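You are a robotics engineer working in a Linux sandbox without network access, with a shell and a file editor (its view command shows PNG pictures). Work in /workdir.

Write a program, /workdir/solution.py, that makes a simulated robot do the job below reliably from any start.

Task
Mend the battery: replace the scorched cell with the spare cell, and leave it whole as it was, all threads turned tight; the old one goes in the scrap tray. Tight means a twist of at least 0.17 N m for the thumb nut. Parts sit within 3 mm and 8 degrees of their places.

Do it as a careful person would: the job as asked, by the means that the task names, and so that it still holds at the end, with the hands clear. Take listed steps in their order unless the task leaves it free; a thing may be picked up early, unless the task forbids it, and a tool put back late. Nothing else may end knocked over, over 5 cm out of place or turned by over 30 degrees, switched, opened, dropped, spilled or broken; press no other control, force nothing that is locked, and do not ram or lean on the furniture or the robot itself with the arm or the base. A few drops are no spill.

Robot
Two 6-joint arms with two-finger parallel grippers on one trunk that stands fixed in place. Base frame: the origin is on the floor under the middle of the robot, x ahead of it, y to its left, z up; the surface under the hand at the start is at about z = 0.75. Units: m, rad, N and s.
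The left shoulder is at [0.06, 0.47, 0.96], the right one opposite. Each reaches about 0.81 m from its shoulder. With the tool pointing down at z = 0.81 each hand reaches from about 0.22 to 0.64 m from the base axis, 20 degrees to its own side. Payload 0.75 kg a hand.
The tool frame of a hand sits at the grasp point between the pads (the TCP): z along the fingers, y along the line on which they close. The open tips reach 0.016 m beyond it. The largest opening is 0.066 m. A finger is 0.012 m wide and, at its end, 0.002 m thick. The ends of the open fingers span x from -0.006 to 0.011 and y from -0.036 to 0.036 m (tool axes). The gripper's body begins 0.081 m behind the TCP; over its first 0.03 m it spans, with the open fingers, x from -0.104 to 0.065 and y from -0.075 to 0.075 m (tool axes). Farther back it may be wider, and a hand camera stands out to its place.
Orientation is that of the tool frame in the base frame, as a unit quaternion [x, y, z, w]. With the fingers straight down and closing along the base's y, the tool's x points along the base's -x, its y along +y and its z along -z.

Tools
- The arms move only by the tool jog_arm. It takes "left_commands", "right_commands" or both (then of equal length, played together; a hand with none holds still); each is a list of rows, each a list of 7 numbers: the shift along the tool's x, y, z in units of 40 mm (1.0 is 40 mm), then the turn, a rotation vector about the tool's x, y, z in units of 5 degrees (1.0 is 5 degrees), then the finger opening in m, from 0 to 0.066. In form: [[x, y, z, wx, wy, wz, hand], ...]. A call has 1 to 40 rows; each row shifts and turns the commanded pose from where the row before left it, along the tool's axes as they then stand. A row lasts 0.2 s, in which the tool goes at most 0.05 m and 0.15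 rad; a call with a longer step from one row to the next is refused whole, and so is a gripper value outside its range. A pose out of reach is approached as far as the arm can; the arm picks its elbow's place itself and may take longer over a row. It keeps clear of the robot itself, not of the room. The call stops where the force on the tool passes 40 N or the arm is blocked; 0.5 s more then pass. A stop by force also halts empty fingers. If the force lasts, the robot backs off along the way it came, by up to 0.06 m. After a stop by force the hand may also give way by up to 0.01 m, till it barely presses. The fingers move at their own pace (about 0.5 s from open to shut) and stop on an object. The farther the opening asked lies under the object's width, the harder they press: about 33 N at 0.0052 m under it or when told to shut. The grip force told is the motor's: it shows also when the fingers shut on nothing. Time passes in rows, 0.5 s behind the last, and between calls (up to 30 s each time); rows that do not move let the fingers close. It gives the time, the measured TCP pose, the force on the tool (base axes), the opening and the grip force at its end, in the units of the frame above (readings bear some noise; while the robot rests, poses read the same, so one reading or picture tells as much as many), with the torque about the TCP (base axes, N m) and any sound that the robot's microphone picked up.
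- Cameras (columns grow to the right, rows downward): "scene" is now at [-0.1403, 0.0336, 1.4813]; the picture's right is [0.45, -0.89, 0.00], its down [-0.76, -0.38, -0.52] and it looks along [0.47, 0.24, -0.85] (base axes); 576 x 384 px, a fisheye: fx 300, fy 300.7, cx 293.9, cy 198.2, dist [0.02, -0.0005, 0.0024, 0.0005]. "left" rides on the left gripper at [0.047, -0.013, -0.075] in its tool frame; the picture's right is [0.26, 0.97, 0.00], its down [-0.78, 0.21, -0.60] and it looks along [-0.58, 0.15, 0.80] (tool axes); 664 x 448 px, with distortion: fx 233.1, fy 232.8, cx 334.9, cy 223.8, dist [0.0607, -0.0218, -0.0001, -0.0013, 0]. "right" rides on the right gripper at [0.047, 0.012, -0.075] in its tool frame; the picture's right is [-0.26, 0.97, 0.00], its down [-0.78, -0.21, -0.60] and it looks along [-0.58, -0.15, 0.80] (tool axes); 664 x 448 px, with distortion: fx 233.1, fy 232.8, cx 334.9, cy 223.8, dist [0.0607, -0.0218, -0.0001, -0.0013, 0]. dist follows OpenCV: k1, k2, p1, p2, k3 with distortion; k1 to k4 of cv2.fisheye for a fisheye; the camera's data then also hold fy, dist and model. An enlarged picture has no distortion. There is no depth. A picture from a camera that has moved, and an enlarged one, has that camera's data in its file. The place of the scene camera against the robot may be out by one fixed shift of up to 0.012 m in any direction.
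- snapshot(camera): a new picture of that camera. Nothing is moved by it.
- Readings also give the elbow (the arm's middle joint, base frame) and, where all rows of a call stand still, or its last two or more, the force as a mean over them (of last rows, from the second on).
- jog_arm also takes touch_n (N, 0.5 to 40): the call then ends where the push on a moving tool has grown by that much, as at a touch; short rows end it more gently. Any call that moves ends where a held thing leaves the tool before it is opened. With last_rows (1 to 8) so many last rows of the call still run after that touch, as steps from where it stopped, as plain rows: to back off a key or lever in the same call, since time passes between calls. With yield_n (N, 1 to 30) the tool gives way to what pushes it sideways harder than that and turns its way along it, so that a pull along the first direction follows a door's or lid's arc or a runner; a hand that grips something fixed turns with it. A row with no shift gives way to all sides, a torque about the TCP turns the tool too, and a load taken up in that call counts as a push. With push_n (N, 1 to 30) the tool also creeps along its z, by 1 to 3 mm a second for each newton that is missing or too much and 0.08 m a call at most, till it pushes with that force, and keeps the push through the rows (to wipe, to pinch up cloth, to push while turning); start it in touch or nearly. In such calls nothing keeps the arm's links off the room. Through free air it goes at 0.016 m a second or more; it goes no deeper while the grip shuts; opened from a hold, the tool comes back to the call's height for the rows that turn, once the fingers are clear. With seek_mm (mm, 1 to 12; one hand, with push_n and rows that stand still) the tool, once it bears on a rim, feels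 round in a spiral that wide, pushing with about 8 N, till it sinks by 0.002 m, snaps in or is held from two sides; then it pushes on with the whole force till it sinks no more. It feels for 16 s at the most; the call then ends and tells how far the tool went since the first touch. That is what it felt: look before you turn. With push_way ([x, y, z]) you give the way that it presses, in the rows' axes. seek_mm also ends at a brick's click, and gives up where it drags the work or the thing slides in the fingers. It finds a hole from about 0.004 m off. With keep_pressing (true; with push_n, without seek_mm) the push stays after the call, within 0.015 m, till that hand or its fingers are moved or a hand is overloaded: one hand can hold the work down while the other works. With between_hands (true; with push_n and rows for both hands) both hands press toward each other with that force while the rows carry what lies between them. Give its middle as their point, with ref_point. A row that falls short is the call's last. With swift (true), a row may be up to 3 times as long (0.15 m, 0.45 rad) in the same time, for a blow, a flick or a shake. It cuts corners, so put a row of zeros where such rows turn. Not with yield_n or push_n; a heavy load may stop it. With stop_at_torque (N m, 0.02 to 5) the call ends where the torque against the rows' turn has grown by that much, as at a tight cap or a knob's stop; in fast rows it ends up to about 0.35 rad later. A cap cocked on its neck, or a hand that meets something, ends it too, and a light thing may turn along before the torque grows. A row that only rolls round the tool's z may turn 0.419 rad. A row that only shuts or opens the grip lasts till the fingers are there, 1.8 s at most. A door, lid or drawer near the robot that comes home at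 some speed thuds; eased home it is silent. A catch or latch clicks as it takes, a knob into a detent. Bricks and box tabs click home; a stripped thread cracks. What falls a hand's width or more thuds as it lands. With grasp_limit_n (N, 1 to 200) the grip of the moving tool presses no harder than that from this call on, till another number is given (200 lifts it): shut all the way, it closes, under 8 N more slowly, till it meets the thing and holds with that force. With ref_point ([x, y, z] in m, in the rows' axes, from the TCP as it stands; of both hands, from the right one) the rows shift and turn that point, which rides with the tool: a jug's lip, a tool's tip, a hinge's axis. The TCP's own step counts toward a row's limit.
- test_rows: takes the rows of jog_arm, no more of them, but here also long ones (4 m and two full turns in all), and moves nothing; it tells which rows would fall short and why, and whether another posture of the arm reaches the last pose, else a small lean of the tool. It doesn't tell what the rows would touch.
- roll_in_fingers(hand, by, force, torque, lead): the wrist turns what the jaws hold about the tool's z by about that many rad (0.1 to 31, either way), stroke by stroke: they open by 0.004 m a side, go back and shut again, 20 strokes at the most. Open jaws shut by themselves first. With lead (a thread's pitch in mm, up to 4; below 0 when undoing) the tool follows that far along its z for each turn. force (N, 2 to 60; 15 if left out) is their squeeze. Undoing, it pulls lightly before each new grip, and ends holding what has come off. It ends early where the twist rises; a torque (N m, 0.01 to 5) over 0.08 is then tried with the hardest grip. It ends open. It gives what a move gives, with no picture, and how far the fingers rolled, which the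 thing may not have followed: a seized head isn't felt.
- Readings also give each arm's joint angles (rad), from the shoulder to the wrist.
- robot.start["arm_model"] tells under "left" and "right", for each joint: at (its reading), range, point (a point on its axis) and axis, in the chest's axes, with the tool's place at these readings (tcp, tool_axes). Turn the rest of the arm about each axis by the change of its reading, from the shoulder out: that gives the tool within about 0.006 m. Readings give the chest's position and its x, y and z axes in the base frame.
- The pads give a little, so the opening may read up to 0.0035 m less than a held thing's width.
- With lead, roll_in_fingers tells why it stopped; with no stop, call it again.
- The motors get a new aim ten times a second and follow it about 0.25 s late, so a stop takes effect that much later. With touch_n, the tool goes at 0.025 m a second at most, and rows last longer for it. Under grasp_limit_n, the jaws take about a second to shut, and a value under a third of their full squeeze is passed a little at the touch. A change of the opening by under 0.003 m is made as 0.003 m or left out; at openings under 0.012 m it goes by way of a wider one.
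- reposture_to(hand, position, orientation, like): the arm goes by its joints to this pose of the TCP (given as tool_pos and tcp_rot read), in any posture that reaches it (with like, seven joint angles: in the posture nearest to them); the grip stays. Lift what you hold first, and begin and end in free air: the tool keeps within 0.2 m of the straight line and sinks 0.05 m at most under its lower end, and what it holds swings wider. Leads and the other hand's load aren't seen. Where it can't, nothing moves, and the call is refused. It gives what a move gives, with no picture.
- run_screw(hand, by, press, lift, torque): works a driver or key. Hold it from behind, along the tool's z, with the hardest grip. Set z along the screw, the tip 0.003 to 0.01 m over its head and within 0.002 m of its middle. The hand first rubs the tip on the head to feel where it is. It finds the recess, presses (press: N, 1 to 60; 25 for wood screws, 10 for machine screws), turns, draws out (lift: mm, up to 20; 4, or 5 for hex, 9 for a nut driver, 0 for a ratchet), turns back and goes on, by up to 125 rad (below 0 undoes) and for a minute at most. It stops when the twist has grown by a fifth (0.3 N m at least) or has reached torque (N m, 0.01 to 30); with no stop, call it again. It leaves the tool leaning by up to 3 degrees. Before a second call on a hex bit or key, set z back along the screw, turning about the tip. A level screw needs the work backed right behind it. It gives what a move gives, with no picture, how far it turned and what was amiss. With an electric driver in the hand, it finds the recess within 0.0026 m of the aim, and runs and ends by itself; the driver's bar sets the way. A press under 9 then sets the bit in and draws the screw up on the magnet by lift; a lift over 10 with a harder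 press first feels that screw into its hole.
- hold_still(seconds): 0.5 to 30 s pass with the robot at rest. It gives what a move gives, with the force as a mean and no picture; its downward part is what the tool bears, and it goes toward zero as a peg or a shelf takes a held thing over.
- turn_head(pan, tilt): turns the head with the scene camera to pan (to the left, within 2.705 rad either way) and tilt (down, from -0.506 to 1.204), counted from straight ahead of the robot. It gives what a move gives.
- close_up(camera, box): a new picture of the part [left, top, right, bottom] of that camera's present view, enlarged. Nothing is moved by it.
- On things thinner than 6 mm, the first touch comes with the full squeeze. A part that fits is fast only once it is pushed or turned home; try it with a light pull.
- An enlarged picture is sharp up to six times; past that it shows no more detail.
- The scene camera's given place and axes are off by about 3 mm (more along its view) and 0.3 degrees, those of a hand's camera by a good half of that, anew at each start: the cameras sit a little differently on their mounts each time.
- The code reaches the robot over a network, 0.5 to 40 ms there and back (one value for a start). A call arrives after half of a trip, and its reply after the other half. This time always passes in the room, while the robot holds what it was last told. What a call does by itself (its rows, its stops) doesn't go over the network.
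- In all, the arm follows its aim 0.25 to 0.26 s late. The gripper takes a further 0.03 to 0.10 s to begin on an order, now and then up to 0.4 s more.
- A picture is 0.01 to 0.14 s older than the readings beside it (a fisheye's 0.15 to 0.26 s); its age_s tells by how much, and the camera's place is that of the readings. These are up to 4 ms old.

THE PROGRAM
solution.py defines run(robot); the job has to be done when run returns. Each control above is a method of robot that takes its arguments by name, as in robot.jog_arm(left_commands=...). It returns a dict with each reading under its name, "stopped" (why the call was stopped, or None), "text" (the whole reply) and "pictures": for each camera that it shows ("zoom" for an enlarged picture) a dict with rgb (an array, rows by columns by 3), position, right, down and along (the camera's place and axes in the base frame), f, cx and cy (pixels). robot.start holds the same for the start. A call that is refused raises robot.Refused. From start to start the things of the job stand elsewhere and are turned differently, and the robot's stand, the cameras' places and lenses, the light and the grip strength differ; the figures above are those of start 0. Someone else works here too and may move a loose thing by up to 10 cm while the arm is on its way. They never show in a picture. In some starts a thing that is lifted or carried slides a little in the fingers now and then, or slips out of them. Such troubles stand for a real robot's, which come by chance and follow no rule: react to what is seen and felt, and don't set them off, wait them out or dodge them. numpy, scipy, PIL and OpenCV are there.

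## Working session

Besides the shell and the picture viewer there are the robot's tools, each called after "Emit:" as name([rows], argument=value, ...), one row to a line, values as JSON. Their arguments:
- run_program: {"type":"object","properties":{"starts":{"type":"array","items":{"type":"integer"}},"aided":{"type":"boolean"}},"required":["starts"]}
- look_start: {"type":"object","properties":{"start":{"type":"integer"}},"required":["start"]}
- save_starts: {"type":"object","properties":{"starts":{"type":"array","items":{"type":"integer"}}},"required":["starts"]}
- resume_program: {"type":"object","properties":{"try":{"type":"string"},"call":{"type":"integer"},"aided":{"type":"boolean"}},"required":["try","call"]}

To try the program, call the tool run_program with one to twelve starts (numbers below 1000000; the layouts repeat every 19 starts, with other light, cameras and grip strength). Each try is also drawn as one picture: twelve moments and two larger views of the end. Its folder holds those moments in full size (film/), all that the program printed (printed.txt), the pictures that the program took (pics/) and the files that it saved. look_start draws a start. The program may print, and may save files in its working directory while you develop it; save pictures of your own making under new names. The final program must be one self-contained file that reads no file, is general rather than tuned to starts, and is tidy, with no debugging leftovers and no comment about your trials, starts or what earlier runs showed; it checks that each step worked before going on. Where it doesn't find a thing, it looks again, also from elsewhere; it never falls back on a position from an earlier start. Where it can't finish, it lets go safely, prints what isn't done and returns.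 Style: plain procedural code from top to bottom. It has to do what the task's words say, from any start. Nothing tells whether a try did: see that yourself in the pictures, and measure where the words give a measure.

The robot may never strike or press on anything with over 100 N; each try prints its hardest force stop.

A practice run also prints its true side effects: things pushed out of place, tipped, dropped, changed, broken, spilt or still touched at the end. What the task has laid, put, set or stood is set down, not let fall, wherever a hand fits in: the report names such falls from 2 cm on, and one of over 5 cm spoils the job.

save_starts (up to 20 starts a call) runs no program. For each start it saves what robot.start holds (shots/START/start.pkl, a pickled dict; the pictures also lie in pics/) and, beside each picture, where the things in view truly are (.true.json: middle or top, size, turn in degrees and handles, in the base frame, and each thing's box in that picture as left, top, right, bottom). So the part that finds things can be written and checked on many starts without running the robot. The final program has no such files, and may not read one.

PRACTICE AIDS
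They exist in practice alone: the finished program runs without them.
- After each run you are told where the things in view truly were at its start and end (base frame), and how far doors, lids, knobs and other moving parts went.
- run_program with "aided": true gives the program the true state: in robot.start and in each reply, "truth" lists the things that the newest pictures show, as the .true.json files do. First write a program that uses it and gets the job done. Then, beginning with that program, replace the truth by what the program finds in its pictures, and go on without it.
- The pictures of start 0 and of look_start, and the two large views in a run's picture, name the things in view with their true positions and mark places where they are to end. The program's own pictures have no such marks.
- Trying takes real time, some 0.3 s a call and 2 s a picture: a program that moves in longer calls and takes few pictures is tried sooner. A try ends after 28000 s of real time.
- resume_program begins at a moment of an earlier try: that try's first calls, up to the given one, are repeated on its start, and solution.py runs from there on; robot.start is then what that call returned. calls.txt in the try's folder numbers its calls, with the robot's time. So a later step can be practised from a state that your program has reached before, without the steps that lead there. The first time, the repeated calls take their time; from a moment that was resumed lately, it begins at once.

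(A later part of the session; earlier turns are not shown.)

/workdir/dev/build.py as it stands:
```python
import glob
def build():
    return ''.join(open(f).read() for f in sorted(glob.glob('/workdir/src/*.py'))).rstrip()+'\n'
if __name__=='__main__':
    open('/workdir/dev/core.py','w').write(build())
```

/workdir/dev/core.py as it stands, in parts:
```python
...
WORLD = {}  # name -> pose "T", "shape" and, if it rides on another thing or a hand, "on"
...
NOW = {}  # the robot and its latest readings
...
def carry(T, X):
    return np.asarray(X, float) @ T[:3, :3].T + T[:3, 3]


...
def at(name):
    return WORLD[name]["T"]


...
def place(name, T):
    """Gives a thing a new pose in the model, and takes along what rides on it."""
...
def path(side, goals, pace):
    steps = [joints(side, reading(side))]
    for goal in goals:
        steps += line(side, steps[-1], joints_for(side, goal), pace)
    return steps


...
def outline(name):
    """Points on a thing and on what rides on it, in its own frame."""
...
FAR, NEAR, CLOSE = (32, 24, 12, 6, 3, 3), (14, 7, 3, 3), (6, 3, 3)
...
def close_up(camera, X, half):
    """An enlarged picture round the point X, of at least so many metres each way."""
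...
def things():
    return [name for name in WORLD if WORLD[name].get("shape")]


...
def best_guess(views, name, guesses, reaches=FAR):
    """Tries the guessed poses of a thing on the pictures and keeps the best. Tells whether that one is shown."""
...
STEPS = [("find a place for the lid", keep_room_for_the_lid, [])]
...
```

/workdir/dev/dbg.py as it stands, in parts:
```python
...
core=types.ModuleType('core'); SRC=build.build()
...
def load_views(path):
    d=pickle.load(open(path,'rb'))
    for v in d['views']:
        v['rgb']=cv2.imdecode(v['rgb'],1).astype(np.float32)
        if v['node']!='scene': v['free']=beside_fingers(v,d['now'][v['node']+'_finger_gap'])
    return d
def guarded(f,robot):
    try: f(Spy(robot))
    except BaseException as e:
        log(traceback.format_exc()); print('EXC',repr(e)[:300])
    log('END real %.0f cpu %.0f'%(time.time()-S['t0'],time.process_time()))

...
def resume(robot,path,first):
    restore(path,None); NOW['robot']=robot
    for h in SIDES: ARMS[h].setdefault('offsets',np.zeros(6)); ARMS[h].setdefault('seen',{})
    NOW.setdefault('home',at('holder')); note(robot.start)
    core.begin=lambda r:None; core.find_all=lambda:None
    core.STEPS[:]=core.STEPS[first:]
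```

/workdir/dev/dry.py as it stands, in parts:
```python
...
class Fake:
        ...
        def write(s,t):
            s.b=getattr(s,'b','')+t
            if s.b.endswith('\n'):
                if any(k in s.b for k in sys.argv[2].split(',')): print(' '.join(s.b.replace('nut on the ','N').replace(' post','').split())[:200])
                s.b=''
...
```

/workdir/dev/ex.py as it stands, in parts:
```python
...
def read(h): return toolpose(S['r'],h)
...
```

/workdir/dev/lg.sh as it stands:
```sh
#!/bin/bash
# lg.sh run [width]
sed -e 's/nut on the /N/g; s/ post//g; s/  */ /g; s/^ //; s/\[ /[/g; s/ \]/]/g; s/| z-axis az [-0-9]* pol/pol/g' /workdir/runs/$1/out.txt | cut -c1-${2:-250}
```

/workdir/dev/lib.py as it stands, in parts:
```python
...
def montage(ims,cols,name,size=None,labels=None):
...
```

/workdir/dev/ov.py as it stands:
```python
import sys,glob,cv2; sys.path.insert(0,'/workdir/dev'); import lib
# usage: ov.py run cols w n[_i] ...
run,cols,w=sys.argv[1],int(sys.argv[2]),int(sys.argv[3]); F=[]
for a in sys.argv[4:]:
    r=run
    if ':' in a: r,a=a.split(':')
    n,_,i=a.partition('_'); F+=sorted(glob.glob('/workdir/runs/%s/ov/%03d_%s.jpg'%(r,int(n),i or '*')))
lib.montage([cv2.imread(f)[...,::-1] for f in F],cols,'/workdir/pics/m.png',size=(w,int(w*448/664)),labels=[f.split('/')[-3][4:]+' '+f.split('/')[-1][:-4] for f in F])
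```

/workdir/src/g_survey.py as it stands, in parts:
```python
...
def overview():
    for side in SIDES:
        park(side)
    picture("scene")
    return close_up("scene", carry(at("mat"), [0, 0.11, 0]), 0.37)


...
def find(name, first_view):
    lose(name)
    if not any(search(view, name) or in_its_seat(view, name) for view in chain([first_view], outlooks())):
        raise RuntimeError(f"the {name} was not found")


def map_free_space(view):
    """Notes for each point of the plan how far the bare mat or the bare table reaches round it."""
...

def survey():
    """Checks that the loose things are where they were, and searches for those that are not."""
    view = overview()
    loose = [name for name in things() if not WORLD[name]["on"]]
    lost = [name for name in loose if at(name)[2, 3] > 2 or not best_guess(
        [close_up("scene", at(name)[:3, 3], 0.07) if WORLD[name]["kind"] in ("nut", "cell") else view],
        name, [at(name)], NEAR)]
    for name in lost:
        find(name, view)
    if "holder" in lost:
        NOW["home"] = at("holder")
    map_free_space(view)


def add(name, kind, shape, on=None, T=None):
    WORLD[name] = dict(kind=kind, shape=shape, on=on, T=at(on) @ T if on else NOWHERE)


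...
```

Emit:
resume_program(try="016_start14", call=204)

```text
start 14: the program ran to its end; ended at 361 s after 47 calls; force stops 0; side effects: none; picture: runs/019_start14/film.png
truly, at the start (base frame, m): lithium cell middle [0.4, -0.141, 0.798], turned -90.0 degrees; spare cell middle [0.366, -0.012, 0.788], turned 66.0 degrees; contact board middle [0.4, -0.16, 0.842], turned -90.0 degrees; pack cover middle [0.4, -0.16, 0.837], turned -90.0 degrees; thumb nut middle [0.4, -0.072, 0.848], turned -90.0 degrees; thumb nut middle [0.4, -0.248, 0.848], turned -90.0 degrees; scorched cell middle [0.4, -0.179, 0.798], turned -90.0 degrees; scrap top [0.352, 0.167, 0.754], turned -69.0 degrees; scrap tray middle [0.352, 0.167, 0.764], turned -69.0 degrees; battery pack holder middle [0.4, -0.16, 0.801], turned -90.0 degrees; repair board middle [0.38, -0.13, 0.76], turned -90.0 degrees; motor power cord middle [0.563, 0.192, 0.758]; barrel power plug middle [0.57, -0.003, 0.761], turned -124.0 degrees; barrel power jack middle [0.596, -0.021, 0.76], turned -124.0 degrees; table tennis ball middle [0.637, -0.23, 0.816], turned -90.0 degrees; red spare wire middle [0.63, -0.016, 0.759]
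truly, at the end (base frame, m): lithium cell middle [0.401, -0.102, 0.798], turned -90.0 degrees; lithium cell middle [0.401, -0.14, 0.798], turned -90.0 degrees; spare cell middle [0.366, -0.011, 0.788], turned 66.0 degrees; lithium cell middle [0.401, -0.216, 0.798], turned -90.0 degrees; contact board middle [0.259, -0.189, 0.761], turned -91.0 degrees; pack cover middle [0.259, -0.189, 0.756], turned -91.0 degrees; thumb nut middle [0.338, -0.037, 0.762], turned -146.0 degrees; thumb nut middle [0.34, -0.252, 0.762], turned 175.0 degrees; scorched cell middle [0.401, -0.178, 0.798], turned -90.0 degrees; scrap top [0.352, 0.167, 0.754], turned -69.0 degrees; scrap tray middle [0.352, 0.167, 0.764], turned -69.0 degrees; battery pack holder middle [0.401, -0.159, 0.801], turned -90.0 degrees; battery pack leaflet middle [0.365, -0.625, 0.883], turned -88.0 degrees; repair board middle [0.38, -0.129, 0.76], turned -90.0 degrees
truly, parts that move: bench power switch turns from -10 (shut) to 10 (open) degrees: 10 at the start, 10 to 10 on the way, 10 at the end
checkpoint find_scorched 208
Trouble: the scorched cell is not where it was thought to be.
Trouble: the scorched cell is not where it was thought to be.
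Trouble: the scorched cell is not where it was thought to be.
Trouble: the scorched cell is not where it was thought to be.
Trouble: the scorched cell is not where it was thought to be.
Trouble: the scorched cell is not where it was thought to be.
Gave up, as it went wrong too often. Not done: lay the scorched cell in the tray; put in the spare cell.
checkpoint take_hands_clear 251
```

```bash
cd /workdir && dev/lg.sh 019_start14 260 | head -30; python dev/ov.py 019_start14 2 800 0 1 2
```

```text
204 242.2 STEP find_scorched
204 242.2 travel right (256.6 -332.3 1090.0 yaw 35 lean -0 q [34 -11 95 1 96 0])
205 246.4 move right 5 miss [-2.3 0.1 0.1 0.4 -0. 0.3] F [-0.1 0.9 -5.9] Tz 0.06 gap 41.8 
208 246.4 CHECKPOINT find_scorched calls 208
208 246.4 STEP scrap_the_old_cell
208 246.4 PLAN scorched cell 18 right from (402.9 -175.5 826.5 yaw 75 lean -0 q [40 41 82 1 57 -34]) to mat (337.8 -132.2 816.5 yaw 45 lean -0 q [50 40 87 1 54 6]) False cpu 9.9
208 246.4 REACH right scorched cell
208 246.4 travel right (402.9 -175.5 866.5 yaw 75 lean -0 q [40 37 80 1 63 -34])
209 260.6 move right 5 miss [0.6 2. 0.3 0.1 -0. 0.3] F [2.3 1. 3.8] Tz -0.00 gap 65.7 
210 260.6 look#0 right d [-0.4 0.8 -0.2 0.1 -0.1 -0.1] holder[-0.2 0.9 -0. -0. -0. -0.4] | mat 138/149 holder 194/231 first 63/88 second 19/68 fourth 17/50 cover 32/32 tray 25/25 spare 37/45 scorched 37/99
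210 260.6 PRINT Trouble: the scorched cell is not where it was thought to be.
210 260.6 RECOVER
210 260.6 travel right (256.6 -332.3 1090.0 yaw 35 lean -0 q [34 -11 95 1 97 0])
211 265.1 move right 5 miss [0.3 -1.1 1.6 0.1 -0.2 -0.1] F [4.9 3.5 1.5] Tz -0.02 gap 65.7 
213 265.1 guess#1 mat True (386.9 -127.2 756.0 pol 0.0, x az -0.1) mat 194/311
213 265.1 guess#2 holder True (404.5 -157.8 756.0 pol 0.0, x az 0.1) holder 535/711 first 63/111 second 38/57 fourth 35/56 scorched 51/82
213 265.1 guess#3 board True (261.4 -186.8 750.0 pol 0.0, x az -0.7) board 17/45 cover 111/132
214 265.1 guess#4 Nred True (340.6 -36.1 756.0 pol 0.0, x az 165.3) Nred 55/60
215 265.1 guess#5 Nblack True (342.1 -250.2 756.0 pol 0.0, x az 172.6) Nblack 48/61
215 265.1 guess#6 tray True (352.8 168.1 750.0 pol 0.0, x az 111.4) tray 62/67
216 265.1 guess#7 spare cell True (367.9 -10.1 788.5 pol 0.0, x az 11.1) spare 110/146
216 265.1 PLAN scorched cell 18 right from (405.2 -174.2 826.5 yaw 75 lean -0 q [40 41 82 1 58 -34]) to mat (339.8 -158.2 816.5 yaw 45 lean -0 q [48 37 92 1 52 3]) False cpu 9.9
216 265.1 REACH right scorched cell
216 265.1 travel right (405.2 -174.2 866.5 yaw 75 lean -0 q [40 38 79 1 64 -34])
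217 279.9 move right 5 miss [0.1 1.2 -0.6 -0.2 0.2 0.2] F [3.1 2.1 3.5] Tz 0.04 gap 65.7 
218 279.9 look#8 right d [5.6 1.8 0.1 -0.2 -0. 0.2] holder[3.3 1.3 0. -0. -0. -0.2] spare[4.8 0.9 -0. 0. 0. -0.3] | mat 146/149 holder 231/265 first 64/87 second 20/68 fourth 18/50 cover 0/33 tray 0/25 spare 34/43 scorched 41/101
218 279.9 PRINT Trouble: the scorched cell is not where it was thought to be.
218 279.9 RECOVER
218 279.9 travel right (256.6 -332.3 1090.0 yaw 35 lean -0 q [34 -12 96 1 97 0])
219 284.5 move right 5 miss [-0.8 1.2 -1.1 0.3 -0.1 0.2] F [5.1 5. 2.5] Tz 0.02 gap 65.7 
```

View /workdir/pics/m.png

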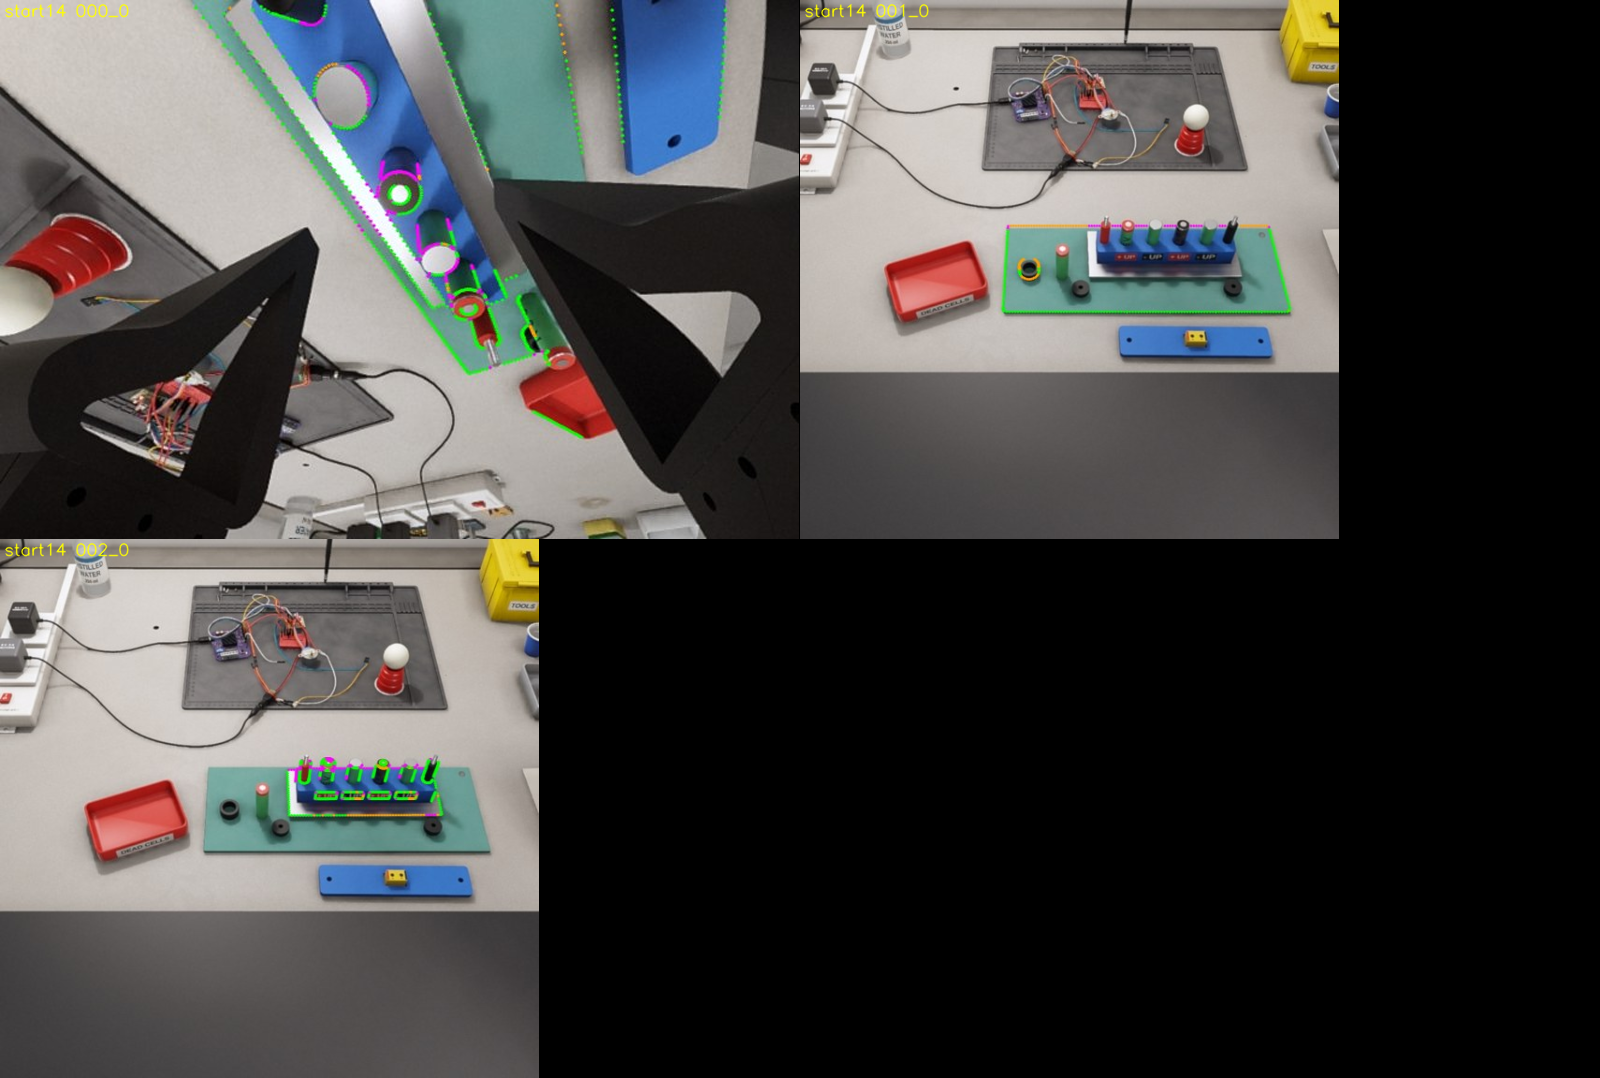

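```bash
cd /workdir && cat > dev/crop.py <<'EOF'
# crop.py cols size run:n_i:x0,y0,w ... raw crop beside overlay
import sys; sys.path.insert(0,'/workdir/dev')
from dbg import *
import lib
cols,size=int(sys.argv[1]),int(sys.argv[2]); ims=[]; L=[]
for a in sys.argv[3:]:
    r,n,box=a.split(':'); n,_,i=n.partition('_'); x,y,w=map(int,box.split(','))
    d=load_views('/workdir/runs/%s/ov/%03d.pkl'%(r,int(n))); v=d['views'][int(i or 0)]
    ims.append(cv2.resize(np.clip(v['rgb'][y:y+w,x:x+w],0,255).astype(np.uint8),(size,size),interpolation=cv2.INTER_CUBIC)); L.append(a)
lib.montage(ims,cols,'/workdir/pics/m.png',size=(size,size),labels=L)
EOF
python dev/crop.py 2 800 019_start14:0:240,30,180 019_start14:0:320,160,180
```

```text
(no output)
```

View /workdir/pics/m.png

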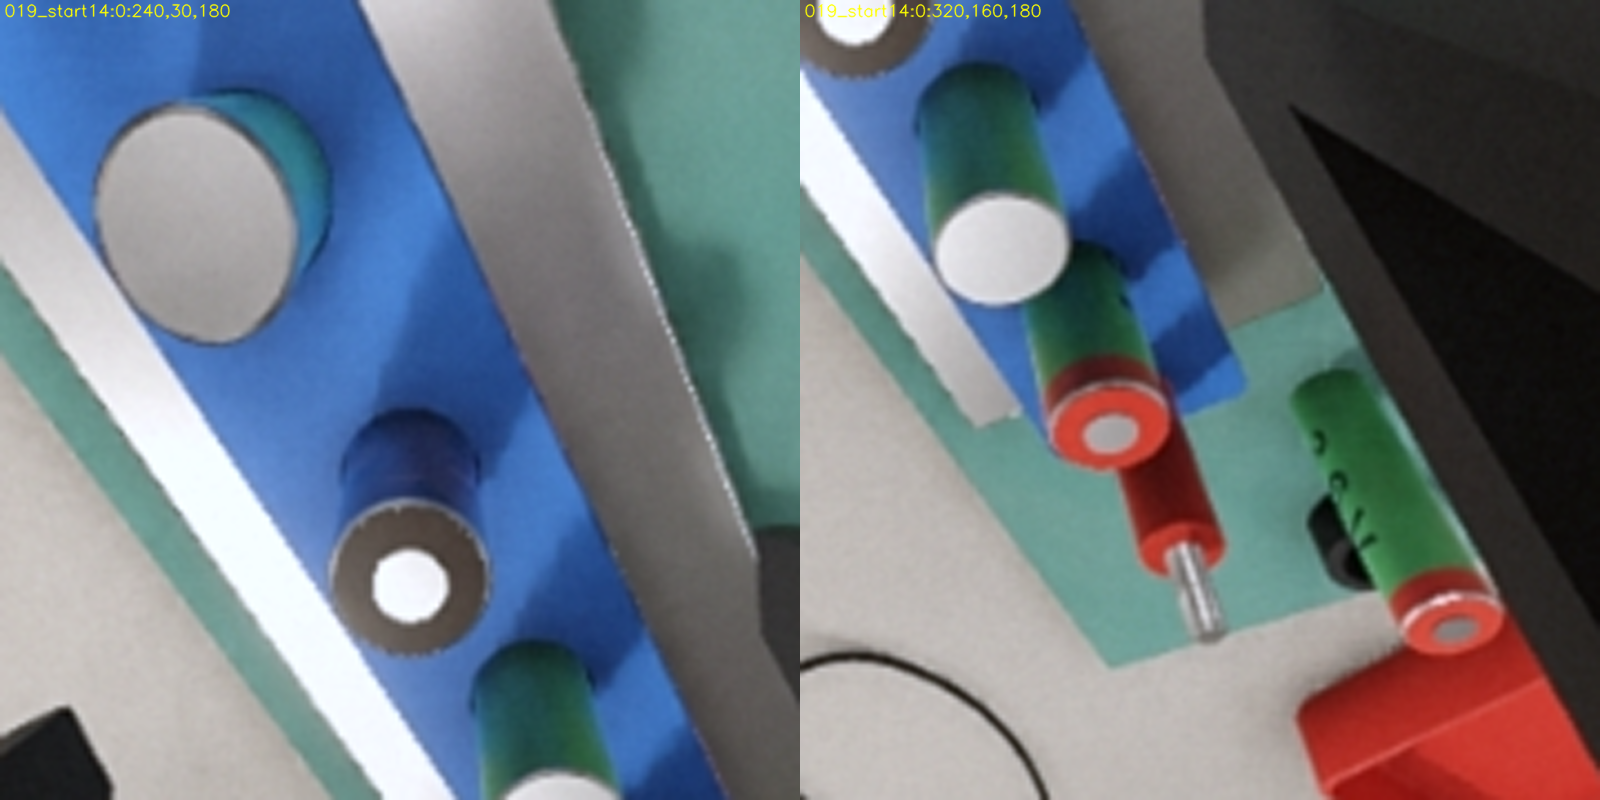

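```bash
cd /workdir && python - <<'EOF'
p='src/g_survey.py'; s=open(p).read()
a=s.index('def survey():'); b=s.index('def add(')
s=s[:a]+'''def stays(view, name):
    """Whether the scene camera shows a thing about where the model has it. If not quite, the model follows."""
    was = at(name)
    if was[2, 3] > 2:
        return False
    if WORLD[name]["kind"] in ("nut", "cell"):
        view = close_up("scene", was[:3, 3], 0.07)
    there = best_guess([view], name, [was], NEAR)
    if there and np.abs(carry(at(name), outline(name)) - carry(was, outline(name))).max() < 0.005:
        place(name, was)
    return there


def survey():
    """Checks that the loose things are where they were, and searches for those that are not."""
    view = overview()
    lost = [name for name in things() if not WORLD[name]["on"] and not stays(view, name)]
    for name in lost:
        find(name, view)
    if "holder" in lost:
        NOW["home"] = at("holder")
    map_free_space(view)


'''+s[b:]
open(p,'w').write(s)
EOF
cat > solution.py <<'EOF'
import sys; sys.path.insert(0,'/workdir/dev')
from dbg import *
def job(robot):
    resume(robot,'/workdir/runs/016_start14/cp_open.pkl',4)
    core.STEPS[:]=core.STEPS[:3]
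    core.shown=lambda count,least=12: count[0]>=max(least,0.2*count[1])
    core.run(robot)
def run(robot): guarded(job,robot)
EOF
python dev/build.py
```

```text
(no output)
```

Emit:
resume_program(try="016_start14", call=204)

```text
start 14: the program ran to its end; ended at 572 s after 274 calls; force stops 0; side effects: bp burnt is still touched; picture: runs/020_start14/film.png
truly, at the start (base frame, m): lithium cell middle [0.4, -0.141, 0.798], turned -90.0 degrees; spare cell middle [0.366, -0.012, 0.788], turned 66.0 degrees; contact board middle [0.4, -0.16, 0.842], turned -90.0 degrees; pack cover middle [0.4, -0.16, 0.837], turned -90.0 degrees; thumb nut middle [0.4, -0.072, 0.848], turned -90.0 degrees; thumb nut middle [0.4, -0.248, 0.848], turned -90.0 degrees; scorched cell middle [0.4, -0.179, 0.798], turned -90.0 degrees; scrap top [0.352, 0.167, 0.754], turned -69.0 degrees; scrap tray middle [0.352, 0.167, 0.764], turned -69.0 degrees; battery pack holder middle [0.4, -0.16, 0.801], turned -90.0 degrees; repair board middle [0.38, -0.13, 0.76], turned -90.0 degrees; motor power cord middle [0.563, 0.192, 0.758]; barrel power plug middle [0.57, -0.003, 0.761], turned -124.0 degrees; barrel power jack middle [0.596, -0.021, 0.76], turned -124.0 degrees; table tennis ball middle [0.637, -0.23, 0.816], turned -90.0 degrees; red spare wire middle [0.63, -0.016, 0.759]
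truly, at the end (base frame, m): lithium cell middle [0.401, -0.102, 0.798], turned -90.0 degrees; lithium cell middle [0.401, -0.14, 0.798], turned -90.0 degrees; spare cell middle [0.366, -0.011, 0.788], turned 66.0 degrees; lithium cell middle [0.401, -0.216, 0.798], turned -90.0 degrees; contact board middle [0.259, -0.189, 0.761], turned -91.0 degrees; pack cover middle [0.259, -0.189, 0.756], turned -91.0 degrees; thumb nut middle [0.338, -0.037, 0.762], turned -146.0 degrees; thumb nut middle [0.34, -0.252, 0.762], turned 175.0 degrees; scorched cell middle [0.007, 0.13, 0.959], turned -20.0 degrees; scrap top [0.352, 0.167, 0.754], turned -69.0 degrees; battery pack holder middle [0.401, -0.159, 0.801], turned -90.0 degrees; battery pack leaflet middle [0.365, -0.625, 0.883], turned -88.0 degrees; scrap tray middle [0.352, 0.167, 0.764], turned -69.0 degrees; repair board middle [0.38, -0.129, 0.76], turned -90.0 degrees
truly, parts that move: bench power switch turns from -10 (shut) to 10 (open) degrees: 10 at the start, 10 to 10 on the way, 10 at the end
checkpoint find_scorched 208
Trouble: the scorched cell is not where it was thought to be.
Trouble: the scorched cell is not where it was thought to be.
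Trouble: the scorched cell is not where it was thought to be.
Trouble: the scorched cell is not where it was thought to be.
Trouble: the scorched cell is not where it was thought to be.
Trouble: the scorched cell is not where it was thought to be.
Gave up, as it went wrong too often. Not done: lay the scorched cell in the tray; put in the spare cell.
Trouble: the scorched cell does not go down into its place.
Trouble: the scorched cell is not where it was thought to be.
Trouble: the scorched cell is not where it was thought to be.
Trouble: the scorched cell is not where it was thought to be.
Trouble: the scorched cell is not where it was thought to be.
Trouble: the scorched cell is not where it was thought to be.
The hands are not clear, as it went wrong too often.
```

```bash
cd /workdir; dev/lg.sh 020_start14 230 | grep -v "move\|guess" | head -64
```

```text
204 242.2 STEP find_scorched
204 242.2 travel right (256.6 -332.3 1090.0 yaw 35 lean -0 q [34 -11 95 1 96 0])
208 246.4 CHECKPOINT find_scorched calls 208
208 246.4 STEP scrap_the_old_cell
208 246.4 PLAN scorched cell 18 right from (402.9 -175.5 826.5 yaw 75 lean -0 q [40 41 82 1 57 -34]) to mat (337.8 -132.2 816.5 yaw 45 lean -0 q [50 40 87 1 54 6]) False cpu 11.6
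208 246.4 REACH right scorched cell
208 246.4 travel right (402.9 -175.5 866.5 yaw 75 lean -0 q [40 37 80 1 63 -34])
210 262.3 look#0 right d [-0.5 1.1 0. 0.1 -0.2 -0.1] holder[-0.2 1.2 -0. 0. -0. -0.4] | mat 138/149 holder 187/231 first 61/88 second 16/68 fourth 17/51 cover 32/32 tray 25/25 spare 36/45 scorched 31/98
212 263.6 look#1 right d [-0.1 0.6 -0.3 -0.1 -0. 0.1] holder[-0. 0.6 -0. 0. -0. 0.1] | mat 98/103 holder 125/156 first 37/48 second 6/45 fourth 10/48 cover 34/35 scorched 38/97
215 265.4 look#2 right d [0.2 -1.8 -0.3 0.2 0.1 0.1] holder[0.2 -1.4 -0. -0. -0. -0.] | mat 92/97 holder 104/134 first 20/35 second 12/38 fourth 23/68 cover 19/19 scorched 68/155
220 270.3 grip right 0 F [5.1 3.2 0.4] Tz 0.00 gap 16.8
220 270.3 LIFT scorched cell
223 272.2 look#3 right d [0. 0. 0.7 -0.3 -0. -0.3] holder[-0.1 -0.6 0. -0. 0. -0.] board[-0.7 0.5 -0. -0. -0. -0.4] scorched[1.5 -0.6 -0.2 0.8 1.9 0.] | mat 65/66 holder 105/140 fourth 12/48 cover 49/50 scorched 23/116
223 272.2 PRINT Trouble: the scorched cell is not where it was thought to be.
223 272.2 RECOVER
223 272.2 travel right (256.6 -332.3 1090.0 yaw 35 lean -0 q [34 -11 95 1 96 0])
229 277.9 PLAN scorched cell 18 right from (256.1 -332.4 1089.5 yaw 35 lean -0 q [34 -11 95 1 96 -1]) to mat (340.1 -157.5 815.9 yaw 45 lean -2 q [47 36 93 2 49 2]) False cpu 5.2
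229 277.9 SET_DOWN right scorched cell mat
229 277.9 travel right (340.1 -157.5 835.9 yaw 45 lean -2 q [47 34 93 2 52 2])
231 288.9 look#11 right d [4.3 2.5 -0.9 -0.3 -0.5 0.5] holder[4.4 2.4 0. -0. 0. 0.4] board[4.9 -0. -0. -0. -0. 0.3] Nblack[5.1 1.9 -0. 0. 0. 1.6] scorched[-1.4 0.4 0. -0.6 -2.2 -0.] | mat 47/51 holder 262/274 fourth 3/12 cover 36/
232 288.9 look#12 right d [0. -0.1 -0.2 0. 0. 0.] Nblack[0.1 -0. -0. 0. 0. 1.5] | mat 47/50 holder 265/274 fourth 3/12 cover 36/40 Nblack 50/61 scorched 33/64
235 290.4 look#13 right d [0.4 -0.4 0.5 0.2 0.4 -0.2] board[-0.2 0.7 -0. -0. -0. -0.2] Nblack[0. -0.1 -0. -0. 0. 1.9] scorched[-0.3 0.6 0.2 -0.9 0.1 -0.] | mat 42/46 holder 228/240 cover 45/46 Nblack 46/60 scorched 51/122
239 292.7 look#14 right d [1.3 -0.5 0.5 0.2 0.3 0.4] holder[1.4 0.3 0. -0. 0. 0.2] board[1.3 0.1 -0. -0. -0. 0.5] Nblack[1.9 -0.1 -0. 0. 0. 1.] scorched[0.6 -0. -1.2 0.5 -0.1 0.] | mat 29/43 holder 216/230 cover 46/46 Nblack 50/60
239 292.7 RELEASE right scorched cell
240 293.9 grip right 0.033 F [-1.8 -0.9 0.4] Tz -0.01 gap 33.0
243 295.6 look#15 right d [-1.4 -0.1 -0.1 -0.1 -0.2 -0.2] holder[-1.4 -0.8 0. -0. -0. -0.1] board[-0.9 -0.6 -0. -0. 0. -0.] Nblack[-1.8 -0.6 -0. -0. 0. 4.] scorched[0.1 -0.9 0. -0. 0. 0.4] | mat 68/77 holder 463/550 first 59/111 s
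243 295.6 PLAN scorched cell 18 left from (329.1 -155.7 811.0 yaw -30 lean -70 q [-78 73 52 95 44 -120]) to tray (361.0 146.8 773.4 yaw -69 lean 20 q [-49 57 68 5 74 17]) True cpu 0.2
243 295.6 REACH left scorched cell
243 295.6 travel right (256.6 -332.3 1090.0 yaw 35 lean -0 q [34 -12 96 1 97 1])
244 300.4 travel left (329.1 -155.7 851.0 yaw -30 lean -70 q [-78 68 54 91 44 -115])
246 306.4 look#16 left d [2.3 -0.8 -0.8 -1.1 0.9 -1.5] holder[-0.6 -2.1 0. 0. 0. -1.] scorched[-1. -0.2 -0. -0. -0. -0.1] | mat 15/18 holder 538/579 first 23/106 second 42/55 fourth 40/46 scorched 41/74
248 307.6 look#17 left d [2.9 1.4 -0.2 -0. -0.1 -0.8] holder[2.8 0.3 0. -0. 0. -0.6] scorched[0.8 1.1 -0. 0. -0. -0.2] | mat 17/20 holder 533/605 first 26/98 second 42/55 fourth 33/45 Nblack 8/8 scorched 37/64
251 309.3 look#18 left d [-1. -2.4 -0.9 0.1 -0.6 1.7] holder[-0. -0.4 0. 0. 0. 1.7] Nblack[0.6 0.5 0. -0. -0. -0.9] scorched[5.1 -4.2 -0. -0. 0. 0.7] | mat 23/35 holder 655/753 first 10/11 second 17/24 fourth 51/74 Nblack 46/74 sc
255 313.4 grip left 0 F [-0.7 8.3 1.7] Tz -0.01 gap 17.0
255 313.4 LIFT scorched cell
258 315.3 look#19 left d [0.3 0.8 0.2 -0. 0.2 -0.1] holder[-0.2 0.5 -0. 0. -0. -0.1] scorched[0.3 0.1 -0.9 0.7 -0.7 -1.9] | mat 17/20 holder 647/710 first 24/105 second 68/96 fourth 53/66 scorched 48/73
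258 315.3 SET_DOWN left scorched cell tray
258 315.3 travel left (359.7 147.4 793.1 yaw -71 lean 21 q [-50 54 69 6 77 18])
260 322.5 look#20 left d [-4.1 2.6 -0.5 1.2 -0.8 1.9] | mat 9/9 tray 23/30 scorched 3/43
260 322.5 PRINT Trouble: the scorched cell is not where it was thought to be.
260 322.5 RECOVER
260 322.5 travel left (256.6 332.3 1090.0 yaw -35 lean -0 q [-33 -11 94 -3 96 4])
266 327.2 PLAN scorched cell 18 left from (257.8 331.8 1088.8 yaw -35 lean 0 q [-33 -11 94 -3 96 4]) to tray (359.7 147.4 773.2 yaw -71 lean 21 q [-50 56 68 5 75 21]) True cpu 0.0
266 327.2 SET_DOWN left scorched cell tray
266 327.2 travel left (359.7 147.4 793.2 yaw -71 lean 21 q [-50 54 68 5 77 21])
268 332.4 look#28 left d [-1.2 -0.6 -0.3 0.6 -1.4 -0.1] | mat 8/8 tray 26/30 scorched 2/43
268 332.4 PRINT Trouble: the scorched cell is not where it was thought to be.
268 332.4 RECOVER
268 332.4 travel left (256.6 332.3 1090.0 yaw -35 lean -0 q [-32 -11 94 -4 97 5])
274 337.1 PLAN scorched cell 18 left from (257.9 332.3 1090.3 yaw -35 lean 0 q [-31 -10 94 -5 97 6]) to tray (359.6 147.3 773.2 yaw -71 lean 21 q [-49 57 67 4 75 22]) True cpu 0.0
274 337.1 SET_DOWN left scorched cell tray
274 337.1 travel left (359.6 147.3 793.2 yaw -71 lean 21 q [-49 54 67 4 78 22])
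276 342.4 look#36 left d [-1.8 1. 0.6 -0.6 -1.4 -1.3] | mat 4/7 tray 29/29 scorched 3/43
276 342.4 PRINT Trouble: the scorched cell is not where it was thought to be.
276 342.4 RECOVER
276 342.4 travel left (256.6 332.3 1090.0 yaw -35 lean -0 q [-31 -9 93 -5 98 5])
282 347.1 PLAN scorched cell 18 left from (257.5 332.1 1089.6 yaw -35 lean 0 q [-31 -9 92 -5 98 5]) to tray (359.6 147.3 773.3 yaw -71 lean 21 q [-49 58 65 3 78 22]) True cpu 0.0
282 347.1 SET_DOWN left scorched cell tray
282 347.1 travel left (359.6 147.3 793.3 yaw -71 lean 21 q [-49 56 65 3 80 22])
284 352.3 look#44 left d [-1.2 -0.6 -0.5 0.5 -1.4 -0.3] | mat 4/8 tray 30/30 scorched 3/43
284 352.3 PRINT Trouble: the scorched cell is not where it was thought to be.
284 352.3 RECOVER
284 352.3 travel left (256.6 332.3 1090.0 yaw -35 lean -0 q [-30 -8 92 -6 99 6])
290 357.0 PLAN scorched cell 18 left from (258.1 333.1 1089.9 yaw -35 lean 0 q [-30 -8 92 -6 99 6]) to tray (359.6 147.3 773.5 yaw -71 lean 21 q [-48 58 64 1 79 23]) True cpu 0.0
```

```bash
cd /workdir && python dev/ov.py 020_start14 3 660 3 11 13 18 19 20
```

```text
(no output)
```

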